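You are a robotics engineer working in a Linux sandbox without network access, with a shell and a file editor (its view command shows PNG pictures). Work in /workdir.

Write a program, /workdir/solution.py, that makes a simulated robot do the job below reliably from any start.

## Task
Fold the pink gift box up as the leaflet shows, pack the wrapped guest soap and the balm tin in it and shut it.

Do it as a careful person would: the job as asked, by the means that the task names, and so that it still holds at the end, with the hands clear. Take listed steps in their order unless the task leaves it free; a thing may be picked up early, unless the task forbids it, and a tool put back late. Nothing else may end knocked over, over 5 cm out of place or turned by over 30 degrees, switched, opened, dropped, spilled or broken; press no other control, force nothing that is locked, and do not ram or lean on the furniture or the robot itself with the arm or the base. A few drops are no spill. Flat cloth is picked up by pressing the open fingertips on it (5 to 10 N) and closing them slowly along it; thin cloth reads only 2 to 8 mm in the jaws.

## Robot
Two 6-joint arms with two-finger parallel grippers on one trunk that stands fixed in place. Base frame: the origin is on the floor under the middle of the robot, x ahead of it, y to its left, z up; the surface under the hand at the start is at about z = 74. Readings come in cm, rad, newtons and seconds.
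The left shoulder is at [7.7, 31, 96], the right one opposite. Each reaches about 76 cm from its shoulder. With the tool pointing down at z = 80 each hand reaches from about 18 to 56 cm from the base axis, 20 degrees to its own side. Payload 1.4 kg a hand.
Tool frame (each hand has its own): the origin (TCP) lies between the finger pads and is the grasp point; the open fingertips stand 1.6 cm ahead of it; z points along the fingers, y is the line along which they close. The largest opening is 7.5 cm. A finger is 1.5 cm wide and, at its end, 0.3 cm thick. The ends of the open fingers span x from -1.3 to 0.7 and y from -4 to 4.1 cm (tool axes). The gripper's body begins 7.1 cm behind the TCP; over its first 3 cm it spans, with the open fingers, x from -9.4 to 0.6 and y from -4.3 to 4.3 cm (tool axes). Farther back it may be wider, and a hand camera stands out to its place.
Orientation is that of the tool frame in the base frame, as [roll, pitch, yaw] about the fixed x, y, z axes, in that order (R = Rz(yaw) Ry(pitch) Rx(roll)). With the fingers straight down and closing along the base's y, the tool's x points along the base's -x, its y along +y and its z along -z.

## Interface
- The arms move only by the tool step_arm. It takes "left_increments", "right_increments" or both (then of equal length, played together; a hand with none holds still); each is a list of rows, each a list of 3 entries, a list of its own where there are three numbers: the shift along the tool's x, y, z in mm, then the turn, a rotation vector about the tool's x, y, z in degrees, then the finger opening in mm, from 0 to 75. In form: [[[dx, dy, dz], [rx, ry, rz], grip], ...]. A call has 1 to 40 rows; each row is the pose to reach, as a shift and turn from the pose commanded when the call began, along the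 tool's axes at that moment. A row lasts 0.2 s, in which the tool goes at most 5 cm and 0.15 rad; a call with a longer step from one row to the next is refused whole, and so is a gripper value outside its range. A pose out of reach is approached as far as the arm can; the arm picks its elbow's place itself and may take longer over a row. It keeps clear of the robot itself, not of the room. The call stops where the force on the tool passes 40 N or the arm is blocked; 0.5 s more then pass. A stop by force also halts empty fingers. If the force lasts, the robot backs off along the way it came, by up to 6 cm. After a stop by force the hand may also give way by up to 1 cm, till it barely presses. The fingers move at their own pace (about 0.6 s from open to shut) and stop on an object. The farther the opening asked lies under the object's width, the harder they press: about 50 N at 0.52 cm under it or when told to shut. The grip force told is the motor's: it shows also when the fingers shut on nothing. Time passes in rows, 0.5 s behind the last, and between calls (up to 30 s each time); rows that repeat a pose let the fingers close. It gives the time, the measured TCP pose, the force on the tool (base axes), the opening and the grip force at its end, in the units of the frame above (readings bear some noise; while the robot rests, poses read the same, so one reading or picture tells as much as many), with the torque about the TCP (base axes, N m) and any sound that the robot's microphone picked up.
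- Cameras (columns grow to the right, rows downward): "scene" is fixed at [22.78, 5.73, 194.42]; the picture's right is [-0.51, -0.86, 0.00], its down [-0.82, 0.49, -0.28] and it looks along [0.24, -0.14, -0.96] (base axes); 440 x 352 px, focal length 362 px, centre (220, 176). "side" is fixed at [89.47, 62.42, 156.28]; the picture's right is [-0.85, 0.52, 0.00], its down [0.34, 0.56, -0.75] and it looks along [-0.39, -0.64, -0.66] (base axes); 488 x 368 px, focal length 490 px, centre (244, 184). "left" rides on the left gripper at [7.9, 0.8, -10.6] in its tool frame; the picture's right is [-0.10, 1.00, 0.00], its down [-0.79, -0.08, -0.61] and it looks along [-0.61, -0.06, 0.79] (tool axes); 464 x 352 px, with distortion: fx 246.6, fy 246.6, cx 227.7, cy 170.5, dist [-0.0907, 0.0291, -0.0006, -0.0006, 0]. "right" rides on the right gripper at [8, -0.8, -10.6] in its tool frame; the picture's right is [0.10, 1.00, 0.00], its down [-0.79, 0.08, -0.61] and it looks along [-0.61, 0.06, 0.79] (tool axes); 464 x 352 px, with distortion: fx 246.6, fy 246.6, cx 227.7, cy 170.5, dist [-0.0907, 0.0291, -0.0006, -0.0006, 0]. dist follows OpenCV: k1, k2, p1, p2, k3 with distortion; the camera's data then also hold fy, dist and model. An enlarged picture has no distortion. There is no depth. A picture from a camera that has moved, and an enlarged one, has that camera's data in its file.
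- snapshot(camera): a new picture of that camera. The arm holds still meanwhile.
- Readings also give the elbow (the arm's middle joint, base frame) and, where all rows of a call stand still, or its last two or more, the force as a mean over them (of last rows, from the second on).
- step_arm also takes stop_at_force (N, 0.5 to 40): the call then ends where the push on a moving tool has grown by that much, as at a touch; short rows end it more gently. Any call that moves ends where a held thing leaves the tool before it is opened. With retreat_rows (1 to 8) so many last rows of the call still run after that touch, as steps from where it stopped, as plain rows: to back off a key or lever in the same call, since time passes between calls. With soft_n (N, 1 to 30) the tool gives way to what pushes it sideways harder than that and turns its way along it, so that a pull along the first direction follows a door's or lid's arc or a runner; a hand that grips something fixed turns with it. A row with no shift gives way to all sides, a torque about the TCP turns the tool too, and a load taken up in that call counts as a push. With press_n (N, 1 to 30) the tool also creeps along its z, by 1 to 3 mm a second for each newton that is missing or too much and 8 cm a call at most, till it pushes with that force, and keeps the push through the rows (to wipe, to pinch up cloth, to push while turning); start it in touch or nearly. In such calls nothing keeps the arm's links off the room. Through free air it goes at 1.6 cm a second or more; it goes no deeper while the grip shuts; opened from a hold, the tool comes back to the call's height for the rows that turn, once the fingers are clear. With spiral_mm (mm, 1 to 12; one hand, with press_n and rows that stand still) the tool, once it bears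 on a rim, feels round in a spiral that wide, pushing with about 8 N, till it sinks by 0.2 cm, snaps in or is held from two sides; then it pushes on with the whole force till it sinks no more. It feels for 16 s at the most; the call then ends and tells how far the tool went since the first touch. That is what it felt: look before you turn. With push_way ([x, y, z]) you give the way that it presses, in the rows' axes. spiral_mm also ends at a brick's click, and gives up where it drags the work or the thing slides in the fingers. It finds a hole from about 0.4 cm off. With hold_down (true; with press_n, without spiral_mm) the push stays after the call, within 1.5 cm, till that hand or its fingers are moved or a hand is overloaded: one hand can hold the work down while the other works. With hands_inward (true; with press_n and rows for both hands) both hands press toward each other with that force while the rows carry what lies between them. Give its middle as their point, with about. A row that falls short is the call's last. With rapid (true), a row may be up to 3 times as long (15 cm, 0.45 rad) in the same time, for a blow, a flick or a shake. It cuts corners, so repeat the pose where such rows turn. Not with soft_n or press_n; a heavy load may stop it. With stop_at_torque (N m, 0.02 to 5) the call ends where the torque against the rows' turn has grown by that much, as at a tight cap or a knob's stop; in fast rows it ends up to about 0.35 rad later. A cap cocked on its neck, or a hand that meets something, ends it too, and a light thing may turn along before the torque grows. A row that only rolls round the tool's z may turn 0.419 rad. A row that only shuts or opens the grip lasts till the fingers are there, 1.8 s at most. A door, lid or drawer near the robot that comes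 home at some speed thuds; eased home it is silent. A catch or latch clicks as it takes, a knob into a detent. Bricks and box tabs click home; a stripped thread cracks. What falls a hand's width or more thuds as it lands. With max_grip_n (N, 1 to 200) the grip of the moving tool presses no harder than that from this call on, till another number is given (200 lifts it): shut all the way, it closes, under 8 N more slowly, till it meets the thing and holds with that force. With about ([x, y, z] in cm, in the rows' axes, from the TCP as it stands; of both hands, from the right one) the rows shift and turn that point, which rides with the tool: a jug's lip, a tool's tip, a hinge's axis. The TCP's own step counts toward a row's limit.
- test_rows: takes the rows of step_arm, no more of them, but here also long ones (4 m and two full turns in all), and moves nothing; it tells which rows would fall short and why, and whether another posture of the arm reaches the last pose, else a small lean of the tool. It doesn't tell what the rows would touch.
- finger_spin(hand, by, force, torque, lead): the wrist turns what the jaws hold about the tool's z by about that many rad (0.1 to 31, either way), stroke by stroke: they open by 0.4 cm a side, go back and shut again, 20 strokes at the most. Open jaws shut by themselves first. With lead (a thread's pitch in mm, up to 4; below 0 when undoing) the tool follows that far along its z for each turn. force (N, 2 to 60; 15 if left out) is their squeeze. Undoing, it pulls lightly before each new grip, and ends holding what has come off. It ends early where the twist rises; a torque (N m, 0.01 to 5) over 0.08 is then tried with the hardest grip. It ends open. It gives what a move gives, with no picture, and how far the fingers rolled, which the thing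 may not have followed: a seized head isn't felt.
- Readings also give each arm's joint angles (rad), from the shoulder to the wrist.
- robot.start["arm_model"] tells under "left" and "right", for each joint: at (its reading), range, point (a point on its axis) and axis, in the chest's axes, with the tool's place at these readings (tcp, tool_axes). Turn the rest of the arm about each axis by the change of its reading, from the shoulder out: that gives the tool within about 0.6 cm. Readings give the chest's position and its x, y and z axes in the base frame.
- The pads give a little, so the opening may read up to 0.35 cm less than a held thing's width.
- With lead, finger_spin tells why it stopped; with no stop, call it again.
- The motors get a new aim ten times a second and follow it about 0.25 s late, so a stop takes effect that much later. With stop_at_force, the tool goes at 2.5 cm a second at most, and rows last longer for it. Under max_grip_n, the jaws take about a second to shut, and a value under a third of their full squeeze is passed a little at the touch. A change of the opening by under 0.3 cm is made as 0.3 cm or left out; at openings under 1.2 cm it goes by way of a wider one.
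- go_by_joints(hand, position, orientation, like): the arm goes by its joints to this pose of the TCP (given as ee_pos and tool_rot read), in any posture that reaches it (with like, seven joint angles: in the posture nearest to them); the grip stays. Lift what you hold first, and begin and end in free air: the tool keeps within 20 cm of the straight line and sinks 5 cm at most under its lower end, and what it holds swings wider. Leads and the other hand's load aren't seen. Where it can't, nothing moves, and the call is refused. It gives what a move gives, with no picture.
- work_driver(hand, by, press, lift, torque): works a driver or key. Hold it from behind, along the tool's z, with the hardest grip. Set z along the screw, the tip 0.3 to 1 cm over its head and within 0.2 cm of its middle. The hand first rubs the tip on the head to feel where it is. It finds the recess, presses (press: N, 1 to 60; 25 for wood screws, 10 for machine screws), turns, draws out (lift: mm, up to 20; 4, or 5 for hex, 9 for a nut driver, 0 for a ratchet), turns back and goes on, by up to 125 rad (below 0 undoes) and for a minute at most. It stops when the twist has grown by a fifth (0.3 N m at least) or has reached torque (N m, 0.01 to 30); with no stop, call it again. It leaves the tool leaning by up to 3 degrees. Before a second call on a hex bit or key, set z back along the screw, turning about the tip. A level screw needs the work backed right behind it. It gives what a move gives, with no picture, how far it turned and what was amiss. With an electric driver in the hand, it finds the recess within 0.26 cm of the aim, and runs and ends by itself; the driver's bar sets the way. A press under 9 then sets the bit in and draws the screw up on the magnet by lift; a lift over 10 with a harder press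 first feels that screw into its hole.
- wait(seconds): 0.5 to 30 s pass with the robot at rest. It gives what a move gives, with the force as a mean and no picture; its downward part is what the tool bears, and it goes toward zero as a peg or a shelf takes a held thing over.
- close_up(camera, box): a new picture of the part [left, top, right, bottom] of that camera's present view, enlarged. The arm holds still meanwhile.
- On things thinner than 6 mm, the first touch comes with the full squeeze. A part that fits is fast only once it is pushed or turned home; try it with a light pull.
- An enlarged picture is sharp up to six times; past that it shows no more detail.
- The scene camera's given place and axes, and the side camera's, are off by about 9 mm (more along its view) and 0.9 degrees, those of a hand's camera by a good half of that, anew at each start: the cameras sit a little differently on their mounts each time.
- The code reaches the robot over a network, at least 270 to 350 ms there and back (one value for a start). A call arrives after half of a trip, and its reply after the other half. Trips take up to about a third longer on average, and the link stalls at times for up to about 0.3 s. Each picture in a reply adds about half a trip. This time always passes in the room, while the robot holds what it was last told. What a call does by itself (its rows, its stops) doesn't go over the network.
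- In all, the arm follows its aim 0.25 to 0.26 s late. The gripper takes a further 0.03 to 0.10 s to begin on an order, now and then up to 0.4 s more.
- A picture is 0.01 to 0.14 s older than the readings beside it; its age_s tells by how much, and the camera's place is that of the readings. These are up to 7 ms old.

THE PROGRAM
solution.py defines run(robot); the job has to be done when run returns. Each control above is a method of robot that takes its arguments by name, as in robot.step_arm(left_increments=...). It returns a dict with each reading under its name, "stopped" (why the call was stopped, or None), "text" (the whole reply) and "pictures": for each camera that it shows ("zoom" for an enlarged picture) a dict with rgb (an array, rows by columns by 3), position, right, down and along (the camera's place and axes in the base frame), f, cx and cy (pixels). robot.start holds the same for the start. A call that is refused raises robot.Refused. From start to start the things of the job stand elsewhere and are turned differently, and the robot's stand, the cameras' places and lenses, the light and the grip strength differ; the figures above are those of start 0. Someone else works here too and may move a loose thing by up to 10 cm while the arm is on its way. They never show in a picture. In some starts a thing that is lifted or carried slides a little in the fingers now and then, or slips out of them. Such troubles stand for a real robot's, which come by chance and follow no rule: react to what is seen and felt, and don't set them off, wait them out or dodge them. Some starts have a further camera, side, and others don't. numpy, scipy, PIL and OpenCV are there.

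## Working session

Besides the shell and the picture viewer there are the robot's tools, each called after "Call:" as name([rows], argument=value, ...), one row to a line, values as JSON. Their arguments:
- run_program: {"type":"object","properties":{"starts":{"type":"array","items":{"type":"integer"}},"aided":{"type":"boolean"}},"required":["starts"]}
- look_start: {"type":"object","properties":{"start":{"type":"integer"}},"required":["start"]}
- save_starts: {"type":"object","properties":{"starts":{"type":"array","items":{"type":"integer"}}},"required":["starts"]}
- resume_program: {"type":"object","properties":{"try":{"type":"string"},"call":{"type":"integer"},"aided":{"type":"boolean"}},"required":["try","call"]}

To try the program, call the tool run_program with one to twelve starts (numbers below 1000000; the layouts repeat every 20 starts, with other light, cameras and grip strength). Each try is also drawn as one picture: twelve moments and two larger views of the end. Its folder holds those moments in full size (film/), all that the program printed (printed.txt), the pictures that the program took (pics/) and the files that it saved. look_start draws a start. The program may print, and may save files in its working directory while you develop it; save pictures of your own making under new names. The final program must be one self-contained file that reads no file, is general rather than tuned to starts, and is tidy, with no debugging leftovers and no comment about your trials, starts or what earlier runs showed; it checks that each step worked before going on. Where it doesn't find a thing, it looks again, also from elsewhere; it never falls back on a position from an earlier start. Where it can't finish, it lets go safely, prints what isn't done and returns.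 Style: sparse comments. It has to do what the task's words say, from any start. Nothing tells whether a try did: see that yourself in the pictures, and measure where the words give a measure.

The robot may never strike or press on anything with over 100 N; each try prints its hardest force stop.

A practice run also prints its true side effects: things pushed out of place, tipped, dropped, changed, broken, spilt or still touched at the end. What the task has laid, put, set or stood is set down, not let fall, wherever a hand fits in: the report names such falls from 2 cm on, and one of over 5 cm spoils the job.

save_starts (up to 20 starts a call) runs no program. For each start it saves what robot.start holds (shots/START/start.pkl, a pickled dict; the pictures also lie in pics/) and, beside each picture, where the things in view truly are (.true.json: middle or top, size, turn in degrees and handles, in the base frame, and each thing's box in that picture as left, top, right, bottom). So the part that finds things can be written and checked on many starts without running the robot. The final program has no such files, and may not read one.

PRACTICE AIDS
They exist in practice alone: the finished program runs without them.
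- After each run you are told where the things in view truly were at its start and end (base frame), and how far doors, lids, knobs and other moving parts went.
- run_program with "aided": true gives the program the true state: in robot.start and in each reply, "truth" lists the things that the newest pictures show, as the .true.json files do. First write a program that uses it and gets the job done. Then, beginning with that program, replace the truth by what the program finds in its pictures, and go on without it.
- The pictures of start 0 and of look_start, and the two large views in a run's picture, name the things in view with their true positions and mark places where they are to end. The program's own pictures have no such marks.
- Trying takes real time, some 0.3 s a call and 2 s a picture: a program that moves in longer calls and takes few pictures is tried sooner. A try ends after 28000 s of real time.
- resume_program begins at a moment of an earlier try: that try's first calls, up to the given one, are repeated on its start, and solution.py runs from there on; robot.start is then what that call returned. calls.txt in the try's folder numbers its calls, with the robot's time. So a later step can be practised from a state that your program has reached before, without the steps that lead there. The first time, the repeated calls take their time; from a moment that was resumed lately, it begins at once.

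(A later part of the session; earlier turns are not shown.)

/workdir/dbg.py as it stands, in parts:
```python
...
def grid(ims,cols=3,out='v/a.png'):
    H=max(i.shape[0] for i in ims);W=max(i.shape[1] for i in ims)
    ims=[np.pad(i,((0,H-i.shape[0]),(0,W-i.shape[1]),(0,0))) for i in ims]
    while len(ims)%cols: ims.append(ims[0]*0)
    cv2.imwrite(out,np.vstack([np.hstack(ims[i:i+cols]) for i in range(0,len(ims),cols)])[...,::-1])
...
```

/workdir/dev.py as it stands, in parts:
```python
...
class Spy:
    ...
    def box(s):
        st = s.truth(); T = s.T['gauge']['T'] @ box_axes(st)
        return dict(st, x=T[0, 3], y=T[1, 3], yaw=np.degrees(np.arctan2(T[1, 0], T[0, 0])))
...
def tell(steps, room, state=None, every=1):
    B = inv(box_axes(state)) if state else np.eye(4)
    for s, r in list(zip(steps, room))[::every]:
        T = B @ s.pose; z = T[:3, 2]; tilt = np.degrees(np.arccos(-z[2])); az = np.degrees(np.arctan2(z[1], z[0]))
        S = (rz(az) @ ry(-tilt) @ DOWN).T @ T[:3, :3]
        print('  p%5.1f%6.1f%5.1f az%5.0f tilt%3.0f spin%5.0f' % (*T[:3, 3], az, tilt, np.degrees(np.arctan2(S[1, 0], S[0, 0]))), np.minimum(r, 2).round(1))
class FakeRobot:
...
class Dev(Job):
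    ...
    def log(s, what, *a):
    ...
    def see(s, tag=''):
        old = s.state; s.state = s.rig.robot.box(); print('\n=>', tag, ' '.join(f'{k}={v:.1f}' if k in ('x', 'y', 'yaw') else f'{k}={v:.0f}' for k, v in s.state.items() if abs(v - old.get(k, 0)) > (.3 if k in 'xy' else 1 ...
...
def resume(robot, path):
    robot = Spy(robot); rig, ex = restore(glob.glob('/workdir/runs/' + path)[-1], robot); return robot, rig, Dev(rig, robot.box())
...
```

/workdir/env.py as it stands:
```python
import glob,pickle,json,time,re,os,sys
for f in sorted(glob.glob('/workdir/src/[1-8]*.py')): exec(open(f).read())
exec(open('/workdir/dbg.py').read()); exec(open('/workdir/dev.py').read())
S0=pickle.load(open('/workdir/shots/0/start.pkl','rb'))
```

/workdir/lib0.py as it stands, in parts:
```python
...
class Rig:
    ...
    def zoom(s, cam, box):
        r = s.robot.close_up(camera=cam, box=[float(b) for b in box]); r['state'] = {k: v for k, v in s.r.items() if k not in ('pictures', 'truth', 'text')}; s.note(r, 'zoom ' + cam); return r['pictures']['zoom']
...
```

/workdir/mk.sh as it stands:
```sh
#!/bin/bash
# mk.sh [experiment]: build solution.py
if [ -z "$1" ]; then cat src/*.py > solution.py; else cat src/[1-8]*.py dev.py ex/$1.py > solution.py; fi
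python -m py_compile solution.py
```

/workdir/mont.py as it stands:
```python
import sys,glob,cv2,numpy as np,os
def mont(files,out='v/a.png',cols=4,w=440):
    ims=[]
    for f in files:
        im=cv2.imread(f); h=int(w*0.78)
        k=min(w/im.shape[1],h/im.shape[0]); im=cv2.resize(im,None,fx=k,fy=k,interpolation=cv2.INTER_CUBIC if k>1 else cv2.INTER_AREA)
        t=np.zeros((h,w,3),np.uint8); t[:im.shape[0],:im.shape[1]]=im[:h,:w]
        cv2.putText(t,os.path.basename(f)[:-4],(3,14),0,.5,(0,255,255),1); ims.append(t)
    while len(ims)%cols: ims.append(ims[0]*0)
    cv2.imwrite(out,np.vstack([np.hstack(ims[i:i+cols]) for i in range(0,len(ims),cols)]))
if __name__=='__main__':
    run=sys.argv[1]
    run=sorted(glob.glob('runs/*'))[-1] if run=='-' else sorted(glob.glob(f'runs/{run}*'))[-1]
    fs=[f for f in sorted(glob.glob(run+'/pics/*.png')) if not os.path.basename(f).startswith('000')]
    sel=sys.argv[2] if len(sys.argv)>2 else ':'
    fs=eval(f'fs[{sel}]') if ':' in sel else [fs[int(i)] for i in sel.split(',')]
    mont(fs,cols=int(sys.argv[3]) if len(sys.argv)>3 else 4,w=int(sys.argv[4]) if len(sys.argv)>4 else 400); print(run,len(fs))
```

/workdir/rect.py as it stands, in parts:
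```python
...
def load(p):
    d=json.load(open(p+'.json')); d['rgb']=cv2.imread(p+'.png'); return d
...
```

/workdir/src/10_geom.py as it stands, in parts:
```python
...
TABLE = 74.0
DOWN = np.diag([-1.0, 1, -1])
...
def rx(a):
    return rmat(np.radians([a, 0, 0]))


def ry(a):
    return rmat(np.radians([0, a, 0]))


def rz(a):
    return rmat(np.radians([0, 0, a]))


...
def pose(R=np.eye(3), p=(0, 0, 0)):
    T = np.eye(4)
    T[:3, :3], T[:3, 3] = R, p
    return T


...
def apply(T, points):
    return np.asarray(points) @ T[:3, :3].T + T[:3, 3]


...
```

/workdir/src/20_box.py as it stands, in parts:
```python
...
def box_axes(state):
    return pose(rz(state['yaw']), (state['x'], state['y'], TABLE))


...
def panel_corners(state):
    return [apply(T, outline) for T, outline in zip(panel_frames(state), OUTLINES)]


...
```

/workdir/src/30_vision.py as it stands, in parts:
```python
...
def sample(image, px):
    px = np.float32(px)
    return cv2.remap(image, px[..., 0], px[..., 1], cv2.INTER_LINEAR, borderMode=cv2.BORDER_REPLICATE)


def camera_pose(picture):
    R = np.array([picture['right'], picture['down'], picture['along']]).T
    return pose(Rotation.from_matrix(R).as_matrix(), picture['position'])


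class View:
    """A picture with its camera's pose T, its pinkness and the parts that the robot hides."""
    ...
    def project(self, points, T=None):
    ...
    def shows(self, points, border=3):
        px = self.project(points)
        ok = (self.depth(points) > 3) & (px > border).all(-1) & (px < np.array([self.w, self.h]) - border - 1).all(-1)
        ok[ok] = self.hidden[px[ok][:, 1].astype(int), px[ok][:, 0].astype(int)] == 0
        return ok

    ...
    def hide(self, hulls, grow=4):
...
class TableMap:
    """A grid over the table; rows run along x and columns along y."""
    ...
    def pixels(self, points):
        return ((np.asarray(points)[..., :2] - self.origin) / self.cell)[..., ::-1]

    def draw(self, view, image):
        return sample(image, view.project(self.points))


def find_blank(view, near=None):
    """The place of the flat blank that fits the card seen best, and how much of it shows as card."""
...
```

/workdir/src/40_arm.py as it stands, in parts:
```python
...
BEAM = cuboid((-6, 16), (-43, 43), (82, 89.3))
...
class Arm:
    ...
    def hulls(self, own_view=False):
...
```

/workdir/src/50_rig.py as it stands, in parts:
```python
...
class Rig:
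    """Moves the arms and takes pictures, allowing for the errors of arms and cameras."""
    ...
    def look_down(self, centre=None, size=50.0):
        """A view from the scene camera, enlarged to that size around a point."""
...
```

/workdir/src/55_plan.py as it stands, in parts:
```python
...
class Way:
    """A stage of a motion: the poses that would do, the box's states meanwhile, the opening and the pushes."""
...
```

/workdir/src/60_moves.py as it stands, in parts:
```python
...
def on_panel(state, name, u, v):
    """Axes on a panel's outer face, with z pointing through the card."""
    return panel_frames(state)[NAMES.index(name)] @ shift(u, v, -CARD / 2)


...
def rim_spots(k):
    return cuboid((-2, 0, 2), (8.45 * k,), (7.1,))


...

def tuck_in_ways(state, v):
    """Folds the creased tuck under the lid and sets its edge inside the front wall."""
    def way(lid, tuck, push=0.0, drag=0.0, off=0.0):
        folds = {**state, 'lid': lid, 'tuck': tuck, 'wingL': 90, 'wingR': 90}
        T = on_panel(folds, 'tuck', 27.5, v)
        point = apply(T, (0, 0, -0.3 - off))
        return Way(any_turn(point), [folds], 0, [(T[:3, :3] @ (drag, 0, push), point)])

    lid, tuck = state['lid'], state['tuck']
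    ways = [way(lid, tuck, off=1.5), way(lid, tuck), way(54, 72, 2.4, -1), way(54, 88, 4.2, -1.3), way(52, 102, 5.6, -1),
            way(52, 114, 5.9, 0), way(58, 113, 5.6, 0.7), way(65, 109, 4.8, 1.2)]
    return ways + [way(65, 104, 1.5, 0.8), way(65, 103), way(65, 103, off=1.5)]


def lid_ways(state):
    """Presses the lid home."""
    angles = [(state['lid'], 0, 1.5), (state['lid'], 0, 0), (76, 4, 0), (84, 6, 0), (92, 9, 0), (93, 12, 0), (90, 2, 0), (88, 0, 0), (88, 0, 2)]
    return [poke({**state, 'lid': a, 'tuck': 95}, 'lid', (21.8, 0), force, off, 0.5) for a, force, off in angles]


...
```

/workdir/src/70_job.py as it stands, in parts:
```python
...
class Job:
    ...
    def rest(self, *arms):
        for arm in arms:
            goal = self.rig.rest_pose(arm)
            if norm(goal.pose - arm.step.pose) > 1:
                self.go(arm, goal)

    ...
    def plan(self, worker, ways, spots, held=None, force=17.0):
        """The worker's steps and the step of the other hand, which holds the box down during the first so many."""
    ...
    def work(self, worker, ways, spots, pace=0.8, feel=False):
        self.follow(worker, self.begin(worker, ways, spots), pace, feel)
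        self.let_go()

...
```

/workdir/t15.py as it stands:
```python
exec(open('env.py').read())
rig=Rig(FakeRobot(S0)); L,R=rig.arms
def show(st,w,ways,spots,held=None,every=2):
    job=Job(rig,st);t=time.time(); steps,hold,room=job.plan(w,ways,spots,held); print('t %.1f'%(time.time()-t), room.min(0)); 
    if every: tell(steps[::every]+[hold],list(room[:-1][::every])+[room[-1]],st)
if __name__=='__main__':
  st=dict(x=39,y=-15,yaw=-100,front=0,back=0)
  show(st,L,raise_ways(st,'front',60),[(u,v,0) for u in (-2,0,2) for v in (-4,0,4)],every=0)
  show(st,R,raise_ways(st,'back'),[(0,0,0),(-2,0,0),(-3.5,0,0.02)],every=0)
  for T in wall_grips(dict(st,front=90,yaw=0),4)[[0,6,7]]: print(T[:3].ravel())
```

View /workdir/v/a.png

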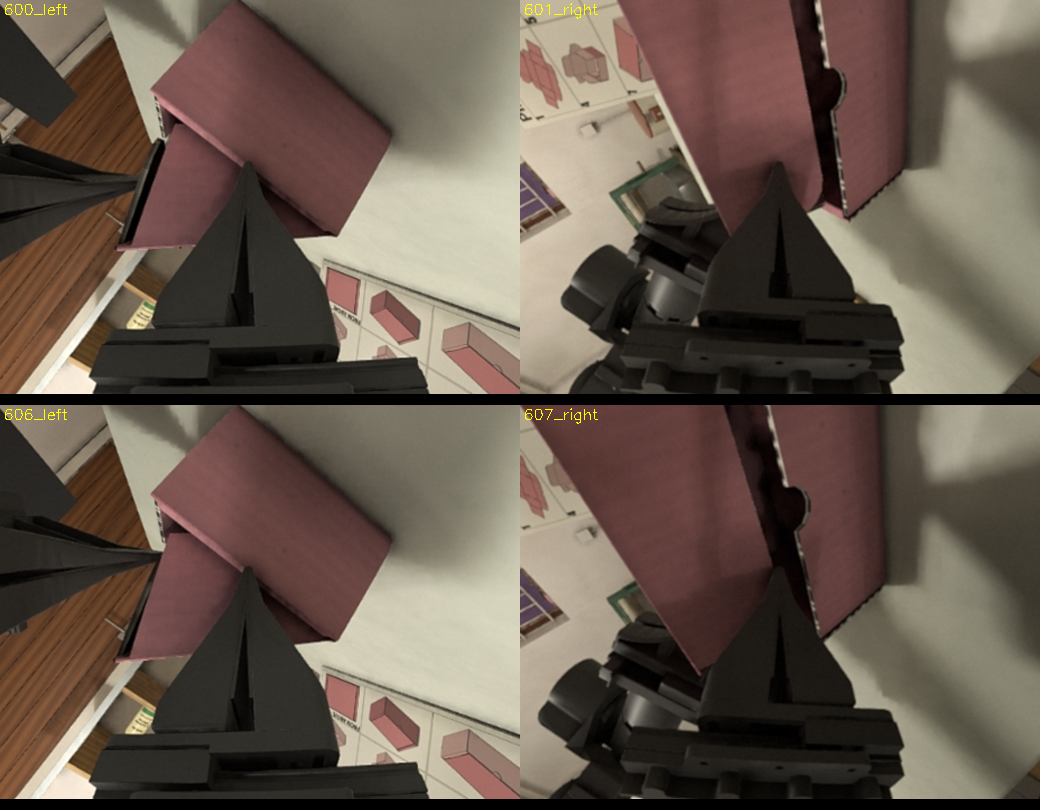

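```bash
cd /workdir && python - <<'EOF'
s=open('src/60_moves.py').read()
a,b=s.index('def tuck_in_ways'),s.index('def lid_ways')
s=s[:a]+'''def tuck_in_ways(state, v, tilt=28):
    """One finger folds the creased tuck under the lid; the other presses the lid down till the box is shut."""
    level = box_axes(state)[:3, :3] @ rz(180)
    across = level @ ry(tilt) @ (-1, 0, 0)

    def way(lid, tuck, push=0.0, press=0.0, grip=None, off=0.0, holding=True):
        folds = {**state, 'lid': lid, 'tuck': tuck, 'wingL': 90, 'wingR': 90}
        T, top = on_panel(folds, 'tuck', 27.3, v), on_panel(folds, 'lid', 20.3, v)
        low = apply(T, (0, 0, -0.15 - off)) if holding else apply(top, (0, 0, -0.1 - off)) - grip * across
        grip = grip or (top[:3, 3] - low) @ top[:3, 2] / (across @ top[:3, 2])
        poses = [pose(level @ ry(tilt) @ rx(lean) @ rz(90 * flip) @ DOWN, low + grip / 2 * across)
                 for flip in (-1, 1) for lean in range(-40, 41, 8)]
        return Way(poses, [folds], grip, [(push * T[:3, 2], low), (press * top[:3, 2], low + grip * across)], 12)

    lid, tuck = state['lid'], state['tuck']
    ways = [way(lid, tuck, grip=6, off=1.5), way(lid, tuck, grip=6), way(52, 72, 2.4, 0, 6), way(52, 88, 4.2, 0, 6),
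            way(52, 102, 5.8, 0, 6), way(52, 114, 6.2, 0, 5.5), way(54, 115, 6.2, 1.5), way(60, 114, 6, 3), way(66, 111, 5, 4)]
    return ways + [way(lid, 95, 0, press, 7, off, False)
                   for lid, press, off in ((68, 4, 0), (80, 7, 0), (91, 10, 0), (93, 13, 0), (89, 1, 0), (88, 0, 2))]


'''+s[b:]
open('src/60_moves.py','w').write(s)
EOF
cat > t24.py <<'EOF'
exec(open('t15.py').read().split("if __name__")[0])
base={'back':89,'front':91,'lid':50,'tuck':53}
for S in 'LR': base.update({n+S:90 for n in ('outer','top','inner','front ear','back ear','wing')})
for x,y,yaw in ((40,-21,0),(40,-8,0)):
  for w,k in ((R,1),(L,-1)):
   for tilt in (20,28,36):
    st={**base,'x':x,'y':y,'yaw':yaw}; ways=tuck_in_ways(st,2*k,tilt)
    job=Job(rig,st); t=time.time(); steps,hold,room=job.plan(w,ways,rim_spots(k)); print(x,y,yaw,w.name,tilt,room[:-1].min(0).round(1),room[-1].round(1),np.array([w.grip for w in ways[6:9]]))
    if (x,y,w,tilt)==(40,-21,R,28): tell(steps[::2]+[hold],list(room[:-1][::2])+[room[-1]],st)
EOF
python t24.py
```

```text
40 -21 0 right 20 [2.  2.5 2.  2.2] [0.8 5.2 0.9 2.7] [4.65 5.05 5.65]
40 -21 0 right 28 [1.7 1.9 2.  2.1] [0.8 5.2 1.3 2.7] [4.31 4.58 5.  ]
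  p -4.1   2.0 16.4 az   -0 tilt 28 spin  -90 [2. 2. 2. 2.]
  p -3.5   2.0 13.3 az   -0 tilt 28 spin  -90 [2. 2. 2. 2.]
  p -2.1   2.0 11.8 az   -0 tilt 28 spin  -90 [2. 2. 2. 2.]
  p -2.1   2.0 10.6 az   -0 tilt 28 spin  -90 [2. 2. 2. 2.]
  p -2.4   2.0  8.7 az   -0 tilt 28 spin  -90 [2. 2. 2. 2.]
  p -5.0   2.0  7.0 az   -0 tilt 28 spin  -90 [2. 2. 2. 2.]
  p -5.2   2.0  5.3 az   -0 tilt 28 spin  -90 [1.7 1.9 2.  2. ]
  p -5.0   2.0  8.0 az   -0 tilt 28 spin  -90 [2. 2. 2. 2.]
  p  0.0   8.4  7.1 az -108 tilt 48 spin  -72 [0.8 2.  1.3 2. ]
40 -21 0 right 36 [1.7 1.2 2.  2. ] [0.8 5.2 1.2 2.7] [4.08 4.27 4.56]
40 -21 0 left 20 [0.8 2.5 2.  1.2] [1.6 4.7 1.4 1.3] [4.65 5.05 5.65]
40 -21 0 left 28 [0.8 1.7 2.  1.6] [2.4 3.6 1.4 1.7] [4.31 4.58 5.  ]
40 -21 0 left 36 [0.6 1.1 2.  1.6] [2.4 3.6 1.5 1.7] [4.08 4.27 4.56]
40 -8 0 right 20 [2.2 2.8 2.  2.2] [1.3 5.6 1.3 3.3] [4.65 5.05 5.65]
40 -8 0 right 28 [1.9 2.  2.  2.1] [1.6 5.5 1.2 2.7] [4.31 4.58 5.  ]
40 -8 0 right 36 [1.7 1.2 2.  2.4] [1.6 5.2 1.3 2.1] [4.08 4.27 4.56]
40 -8 0 left 20 [1.4 2.7 2.  2.3] [1.3 4.7 1.5 3.6] [4.65 5.05 5.65]
40 -8 0 left 28 [1.6 1.8 2.  2.2] [1.4 3.5 1.4 3.1] [4.31 4.58 5.  ]
40 -8 0 left 36 [1.5 1.2 2.  2.4] [1.4 4.8 1.1 3.6] [4.08 4.27 4.56]
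```

```bash
cd /workdir && cat > ex/e32.py <<'EOF'
def run(robot):
    robot,rig,job=resume(robot,'070_start4/ck_t.pkl'); L,R=rig.arms; job.quiet=1.0
    job.watch=('lid','tuck','back')
    job.work(R,tuck_in_ways(job.state,2),rim_spots(1)); job.see()
    job.rest(L,R); rig.look_down(np.array([39,-20,80.]),30); robot.wait(seconds=20); job.see()
EOF
./mk.sh e32
```

```text
(no output)
```

Call:
resume_program(try="070_start4", call=510, aided=true)

```text
start 4: the program ran to its end; ended at 1274 s after 25 calls; force stops 0; side effects: none; picture: runs/072_start4/film.png
truly, at the start (base frame, cm): pink gift box middle [32.2, -17.3, 74.1], turned -93.0 degrees; wrapped guest soap middle [43.8, 26.1, 75.4], turned -95.0 degrees; pink gift box inside top [32.6, -17.4, 74.3], turned -93.0 degrees; balm tin middle [43.0, 16.8, 75.3], turned -95.0 degrees; pink gift box back wall middle [41.2, -17.8, 74.1], turned to -0.0 degrees (shut 90.0, open 0.0); pink gift box left inner wall middle [33.1, 2.3, 74.1], turned to 0.0 degrees (shut 90.0, open 0.0); pink gift box left wall top middle [32.9, -1.4, 74.1], turned to 0.0 degrees (shut 90.0, open 0.0); pink gift box left back ear middle [41.6, -6.8, 74.1], turned to 0.0 degrees (shut 90.0, open 0.0); pink gift box left outer wall middle [32.7, -5.1, 74.1], turned to -0.0 degrees (shut 90.0, open 0.0); pink gift box front wall middle [23.1, -16.9, 74.1], turned to -0.0 degrees (shut 90.0, open 0.0); pink gift box right back ear middle [40.5, -28.8, 74.1], turned to 0.0 degrees (shut 90.0, open 0.0); pink gift box right outer wall middle [31.6, -29.6, 74.1], turned to -0.0 degrees (shut 90.0, open 0.0); pink gift box lid middle [50.1, -18.2, 74.1], turned to -0.0 degrees (shut 90.0, open 0.0); pink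 gift box left front ear middle [23.8, -5.9, 74.1], turned to -0.0 degrees (shut 90.0, open 0.0); pink gift box left lid wing middle [50.6, -8.0, 74.1], turned to 0.0 degrees (shut 90.0, open 0.0); bamboo tray middle [43.4, 22.0, 74.6], turned -95.0 degrees
truly, at the end (base frame, cm): pink gift box middle [40.2, -21.1, 74.1], turned -90.0 degrees; wrapped guest soap middle [43.8, 26.1, 75.4], turned -95.0 degrees; balm tin middle [43.0, 16.8, 75.3], turned -95.0 degrees; pink gift box right wall top middle [40.3, -29.7, 81.0], turned to 83.3 degrees (shut 90.0, open 0.0); pink gift box right front ear middle [37.1, -29.7, 77.4], turned to 89.5 degrees (shut 90.0, open 0.0); pink gift box right outer wall middle [40.3, -30.0, 77.6], turned to 89.6 degrees (shut 90.0, open 0.0); pink gift box right inner wall middle [40.3, -29.3, 77.7], turned to 96.1 degrees (shut 90.0, open 0.0); pink gift box right lid wing middle [40.4, -28.9, 78.2], turned to 89.1 degrees (shut 90.0, open 0.0); pink gift box lid middle [40.3, -21.1, 80.7], turned to 91.5 degrees (shut 90.0, open 0.0); pink gift box front wall middle [34.5, -21.2, 77.5], turned to 89.3 degrees (shut 90.0, open 0.0); pink gift box tuck flap middle [34.8, -21.2, 77.4], turned to 88.1 degrees (shut 90.0, open 0.0); bamboo tray middle [43.4, 22.0, 74.6], turned -95.0 degrees; pink gift box back wall middle [45.8, -21.1, 77.6], turned to 90.9 degrees (shut 90.0, open 0.0); pink gift box left wall top middle [40.2, -12.6, 81.0], turned to 89.2 degrees (shut 90.0, open 0.0); pink gift box left lid wing middle [40.3, -13.4, 78.2], turned to 89.1 degrees (shut 90.0, open 0.0); pink gift box left outer wall middle [40.2, -12.3, 77.6], turned to 89.6 degrees (shut 90.0, open 0.0)
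truly, parts that move: pink gift box back wall turns from 90 (shut) to 0 (open) degrees: -0 at the start, -0 to 90.9 on the way, 90.9 at the end; pink gift box left inner wall turns from 90 (shut) to 0 (open) degrees: 0 at the start, 0 to 90.2 on the way, 90.2 at the end; pink gift box left wall top turns from 90 (shut) to 0 (open) degrees: 0 at the start, 0 to 89.2 on the way, 89.2 at the end; pink gift box left back ear turns from 90 (shut) to 0 (open) degrees: 0 at the start, 0 to 0 on the way, 0 at the end; pink gift box left outer wall turns from 90 (shut) to 0 (open) degrees: -0 at the start, -0 to 89.7 on the way, 89.6 at the end; pink gift box front wall turns from 90 (shut) to 0 (open) degrees: -0 at the start, -0 to 90.7 on the way, 89.3 at the end; pink gift box right back ear turns from 90 (shut) to 0 (open) degrees: 0 at the start, 0 to 0 on the way, 0 at the end; pink gift box right outer wall turns from 90 (shut) to 0 (open) degrees: -0 at the start, -0 to 89.6 on the way, 89.6 at the end
room [1.8 2.  2.  2.2] hold [0.8 5.4 1.4 2.7]
49/54/91 56/64/91 56/80/91 55/98/91 52/118/91(1.2,0.1,0.8) 53/123/91(1.4,0.3,0.9) 61/118/91(0.9,0.2,0.4) 69/108/91 78/100/91(-1.2,-0.2,-1.2) 91/88/91(-2.1,-0.5,-1.6) 92/88/91(-1.9,-0.5,-0.4) 92/88/91(-1.9,-0.7,-0.3) 92/88/91 92/88/91 
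=>  lid=92 tuck=88

=>
```

```bash
cd /workdir; ls runs/072_start4/pics; python - <<'EOF'
import sys; sys.path.insert(0,'/workdir')
from mont import mont
import glob
fs=glob.glob('/workdir/runs/072_start4/pics/*zoom.png')+[f'/workdir/shots/{s}/pics/000_scene.png' for s in (0,3,7,11,15)]
mont(fs,out='/workdir/v/a.png',cols=3,w=440)
EOF
```

```text
612_zoom.json
612_zoom.png
```

View /workdir/v/a.png

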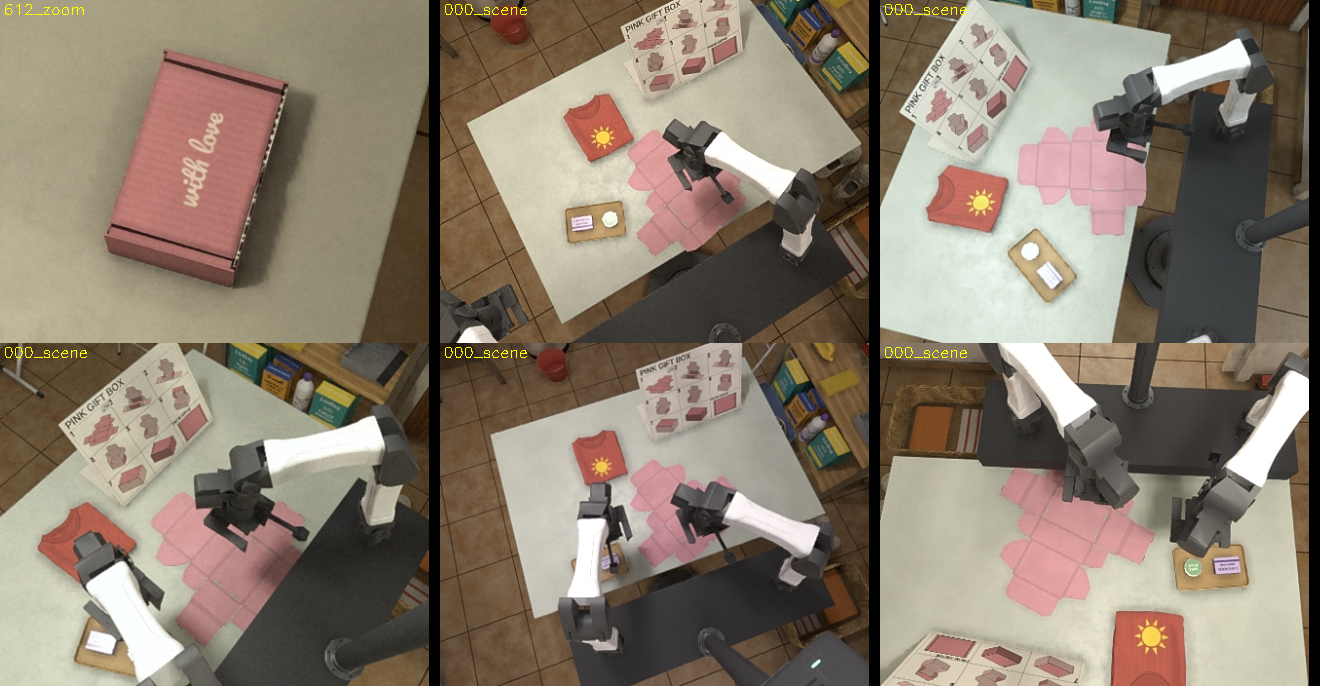

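```bash
cd /workdir && python - <<'EOF'
import json,glob,pickle,numpy as np
d=json.load(open('shots/0/pics/000_scene.true.json')); print(type(d), list(d)[:5] if isinstance(d,dict) else '')
L=d['things'] if 'things' in d else d[list(d)[-1]]
for t in L:
    if 'gift box ' not in t['name']: print({k:v for k,v in t.items() if k not in('box',)})
for s in range(20):
    T={}
    for f in glob.glob(f'shots/{s}/pics/*.true.json'):
        d=json.load(open(f)); 
        for t in (d['things'] if 'things' in d else d[list(d)[-1]]): T[t['name']]=t
    S=pickle.load(open(f'shots/{s}/start.pkl','rb'))
    g=lambda k:[t for n,t in T.items() if k in n and 'box ' not in n]
    f=lambda k:('%3.0f%4.0f%5.0f'%(*g(k)[0]['centre'][:2],g(k)[0].get('yaw',0)+(90 if k=='box' else 0)) if g(k) else ' '*12)
    print('%2d'%s,'|'.join(f(k) for k in ('box','tray','soap','tin','shirt','leaflet')),np.round(S['pictures']['scene']['position']).astype(int),'side' if 'side' in S['pictures'] else '')
EOF
```

```text
<class 'dict'> ['time_s', 'things']
{'name': 'pink gift box', 'centre': [34.4, -16.0, 74.1], 'size': [17.6, 11.3, 0.3], 'yaw': -79.0, 'tilt': 0, 'foot_top_z': [74.0, 74.3]}
{'name': 'wrapped guest soap', 'centre': [47.0, 21.3, 75.4], 'size': [7.0, 4.5, 2.0], 'yaw': -112.0, 'tilt': 0, 'foot_top_z': [74.4, 76.4]}
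{'name': 'balm tin', 'centre': [43.5, 12.5, 75.3], 'size': [5.0, 5.0, 1.8], 'yaw': -112.0, 'tilt': 0, 'foot_top_z': [74.4, 76.2]}
 0  34 -16   11|            | 47  21 -112| 44  12 -112|            |             [ 23   6 194] side
 1  36 -15   13|            | 44  17   73| 47  26   73|            |             [ 23  21 186] side
 2  27  -5   -4| 38  23  155| 42  21  155| 33  25  155|            |             [ 36   7 184] side
 3  39 -16   12|            | 49  22  -36| 56  17  -36|            |             [ 36  27 188] side
 4  32 -17   -3| 43  22  -95| 44  26  -95| 43  17  -95|            |             [ 29  11 185] side
 5  32 -15  -32|            | 35  26  -94| 35  16  -94|            |             [ 23  24 187] side
 6  41 -14  -29|            | 57  24 -146| 49  19 -146|            |             [ 13  28 187] side
 7  27  -7   -1| 39  30 -154| 43  31 -154| 34  27 -154|            |             [ 13  26 178] side
 8  27   1   17|            | 36  33  -36| 44  28  -36|            |             [ 12   3 179] side
 9  29 -15   -1| 32  22   57| 30  19   57| 35  27   57|            |             [ 11 -37 183] side
10  29  -4   31| 44  28  -27| 40  30  -27| 49  26  -27|            |             [ 15  25 185] side
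11  38 -10   22| 32  28   92| 32  24   92| 32  34   92|            |             [ 18  12 186] side
12  24  -5  -31| 30  31    6| 26  31    6| 35  32    6|            |             [ 12  28 178] side
13  34 -29   27|            | 37   8  -23| 46   4  -23|            |             [  4  -5 188] side
14  33  -4   26| 39  28  108| 40  24  108| 37  33  108|            |             [  8 -15 177] side
15  28 -16  -24| 41  22  -84| 41  26  -84| 42  17  -84|            |             [ 57  -9 182] side
16  37  -4   35| 37  33 -132| 40  36 -132| 33  29 -132|            |             [ 30  11 182] side
17  28 -22   36| 30  15  133| 33  12  133| 27  19  133|            |             [  5  -6 214] side
18  26 -18  -35| 28  16 -171| 32  16 -171| 23  15 -171|            |             [  8  -7 178] side
19  33 -14   -6| 44  28 -140| 47  30 -140| 40  24 -140|            |             [ 12  18 215] side
```

```bash
cd /workdir && cat t11.py; cat > t27.py <<'EOF'
exec(open('env.py').read())
ims=[]
for s in range(20):
    S=pickle.load(open(f'shots/{s}/start.pkl','rb')); p=S['pictures']['scene']; v=View(p,camera_pose(p))
    X,Y=np.meshgrid(np.arange(95,5,-.5),np.arange(55,-75,-.5),indexing='ij'); P=np.stack([X,Y,0*X+74],-1)
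    im=sample(v.rgb,v.project(P)).copy(); im[~v.shows(P,0)]=0
    for x in (20,40,60,80): im[int((95-x)*2),::4]=(0,0,255)
    for y in (-60,-40,-20,0,20,40): im[::4,int((55-y)*2)]=(0,0,255)
    cv2.putText(im,str(s),(3,14),0,.5,(255,255,0),1); ims.append(im)
cv2.imwrite('v/a.png',np.vstack([np.hstack(ims[i:i+5]) for i in range(0,20,5)])[...,::-1])
EOF
python t27.py
```

```text
exec(open('env.py').read())
ims=[]
class FakeRobot:
    def __init__(s,st): s.start=st
for n in range(20):
    S=pickle.load(open(f'shots/{n}/start.pkl','rb')); rig=Rig(FakeRobot(S))
    v=View(rig.scene_picture,rig.scene_pose)
    g=TableMap(0.5); im=g.draw(v,v.rgb)*v.shows(g.points,0)[...,None]
    im=np.ascontiguousarray(im[::-1,::-1])[20:200,30:300].copy()
    for x in range(0,90,10): cv2.line(im,(0,int((100-x)*2)-20),(6,int((100-x)*2)-20),(0,255,255),1)
    for y in range(-70,60,10): cv2.line(im,(int((70-y)*2)-30,172),(int((70-y)*2)-30,179),(0,255,255) if y else (255,0,0),1)
    cv2.putText(im,str(n),(10,16),0,.5,(255,255,0),1); ims.append(im)
grid(ims,5)
```

View /workdir/v/a.png

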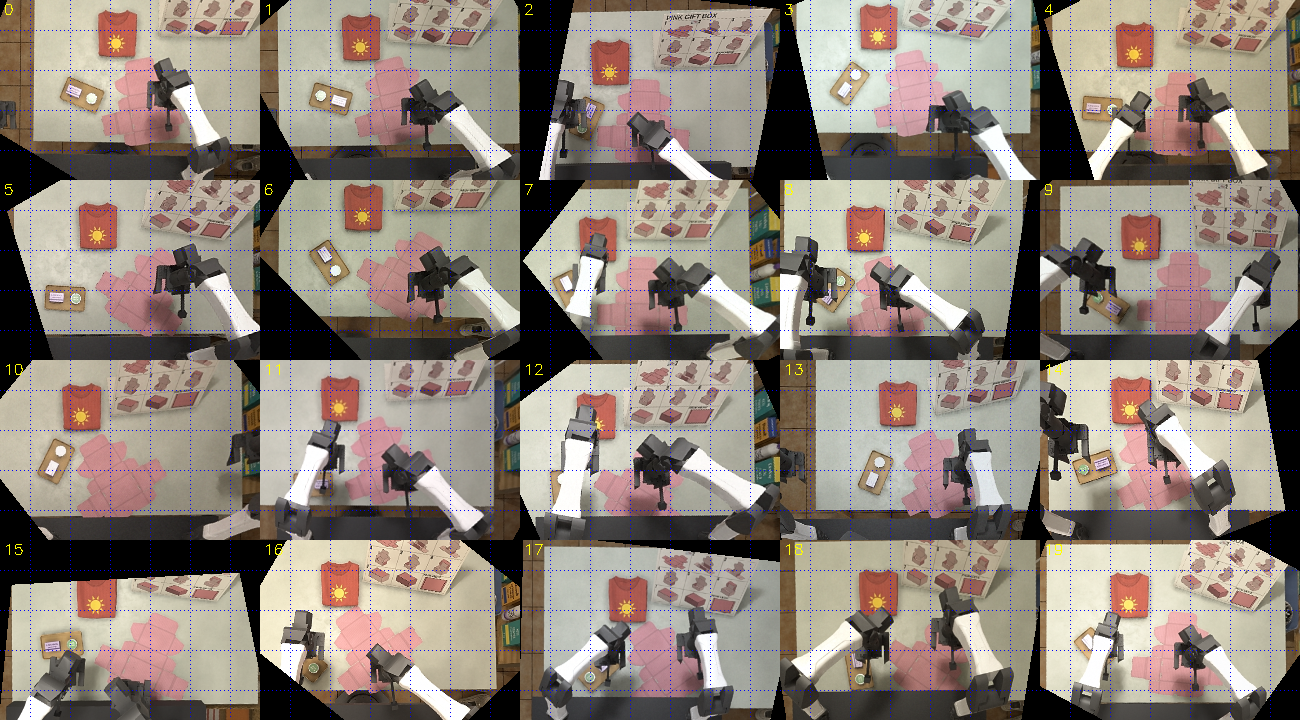

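```bash
cd /workdir && df -h . | tail -1 && cat >> src/30_vision.py <<'EOF'



def disc(radius):
    return cv2.getStructuringElement(cv2.MORPH_ELLIPSE, (2 * radius + 1, 2 * radius + 1))


def filled_hull(mask):
    return cv2.fillConvexPoly(np.zeros(mask.shape, np.uint8), cv2.convexHull(cv2.findNonZero(np.uint8(mask))), 1)


def blobs(mask, least):
    n, labels, stats, _ = cv2.connectedComponentsWithStats(np.uint8(mask))
    return [labels == i for i in np.argsort(-stats[:, 4]) if i and stats[i, 4] >= least]


def shades(rgb):
    """Brightness, redness and blueness, as logarithms."""
    R, G, B = cv2.split(np.log(np.float32(rgb) + 8))
    return np.stack([G, R - G, B - G], -1)


class Table:
    """The table top and what stands on it besides the box. The tray is low; anything else may be tall."""

    def __init__(self, view, blank):
        self.grid = grid = TableMap(0.5)
        seen, colour = view.shows(grid.points), shades(grid.draw(view, cv2.GaussianBlur(view.rgb, (0, 0), 0.7)))
        card = np.zeros(seen.shape, np.uint8)
        for corners in panel_corners(blank):
            cv2.fillPoly(card, [np.int32(np.round(grid.pixels(corners)))], 1)
        card, ring = (cv2.dilate(card, disc(radius)) > 0 for radius in (3, 24))
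        ring &= seen & ~card
        self.white = np.median(colour[ring & (colour[..., 0] >= np.median(colour[ring, 0]))], 0)
        light, red, blue = np.moveaxis(colour - self.white, -1, 0)
        rough = cv2.morphologyEx(light, cv2.MORPH_GRADIENT, disc(1))
        bare = seen & (light > -1) & (abs(red) < 0.06 - 0.06 * light) & (abs(blue) < 0.08 - 0.2 * light) & (rough < 0.15)
        bare = cv2.morphologyEx(np.uint8(bare | card), cv2.MORPH_OPEN, disc(4)) > 0
        bare = blobs(bare, 1)[0]
        top = filled_hull(bare)
        low, tall = np.zeros_like(top), np.zeros_like(top)
        things = cv2.morphologyEx(np.uint8(seen & ~bare) & top, cv2.MORPH_OPEN, disc(3))
        for blob in blobs(things, 80):
            wooden = np.mean((red[blob] > 0.1) & (red[blob] < 0.45) & (blue[blob] < -0.2))
            (low if wooden > 0.25 or grid.points[blob][:, 0].mean() < blank['x'] + 15 else tall)[filled_hull(blob) > 0] = 1
        self.maps = [grid.cell * (cv2.distanceTransform(1 - mask, cv2.DIST_L2, 5) - cv2.distanceTransform(mask, cv2.DIST_L2, 5))
                     for mask in (top, low, tall)]

    def outside(self, which, points):
        """How far points lie outside the table top (0), the low things (1) or the tall ones (2)."""
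        col, row = np.moveaxis(np.int32(self.grid.pixels(points) + 0.5), -1, 0)
        field = self.maps[which]
        return field[row.clip(0, field.shape[0] - 1), col.clip(0, field.shape[1] - 1)]

    def gap(self, points):
        height = points[..., 2] - TABLE
        low = np.hypot(np.maximum(self.outside(1, points), 0), np.maximum(height - 2.4, 0))
        return np.minimum(low, 0.93 * self.outside(2, points) + 0.37 * height)
EOF
cat > t28.py <<'EOF'
exec(open('env.py').read())
ims=[]
for s in range(20):
    S=pickle.load(open(f'shots/{s}/start.pkl','rb')); rig=Rig(FakeRobot(S)); v=View(rig.scene_picture,rig.scene_pose); v.hide(rig.left.hulls()+rig.right.hulls()+[BEAM],2)
    b,_=find_blank(v); t=Table(v,b); im=(t.grid.draw(v,v.rgb)*(.4+.6*v.shows(t.grid.points))[...,None]).astype(np.uint8)
    for m,c in zip(t.maps,((0,0,255),(0,255,0),(255,0,0))): im[abs(m)<.6]=c
    im=np.ascontiguousarray(im[::-1,::-1][10:190,30:290]); cv2.putText(im,str(s),(3,14),0,.5,(255,255,0),1); ims.append(im)
cv2.imwrite('v/a.png',np.vstack([np.hstack(ims[i:i+5]) for i in range(0,20,5)])[...,::-1])
EOF
python t28.py
```

```text
/dev/vda        252G  2.1G   80G   3% /
```

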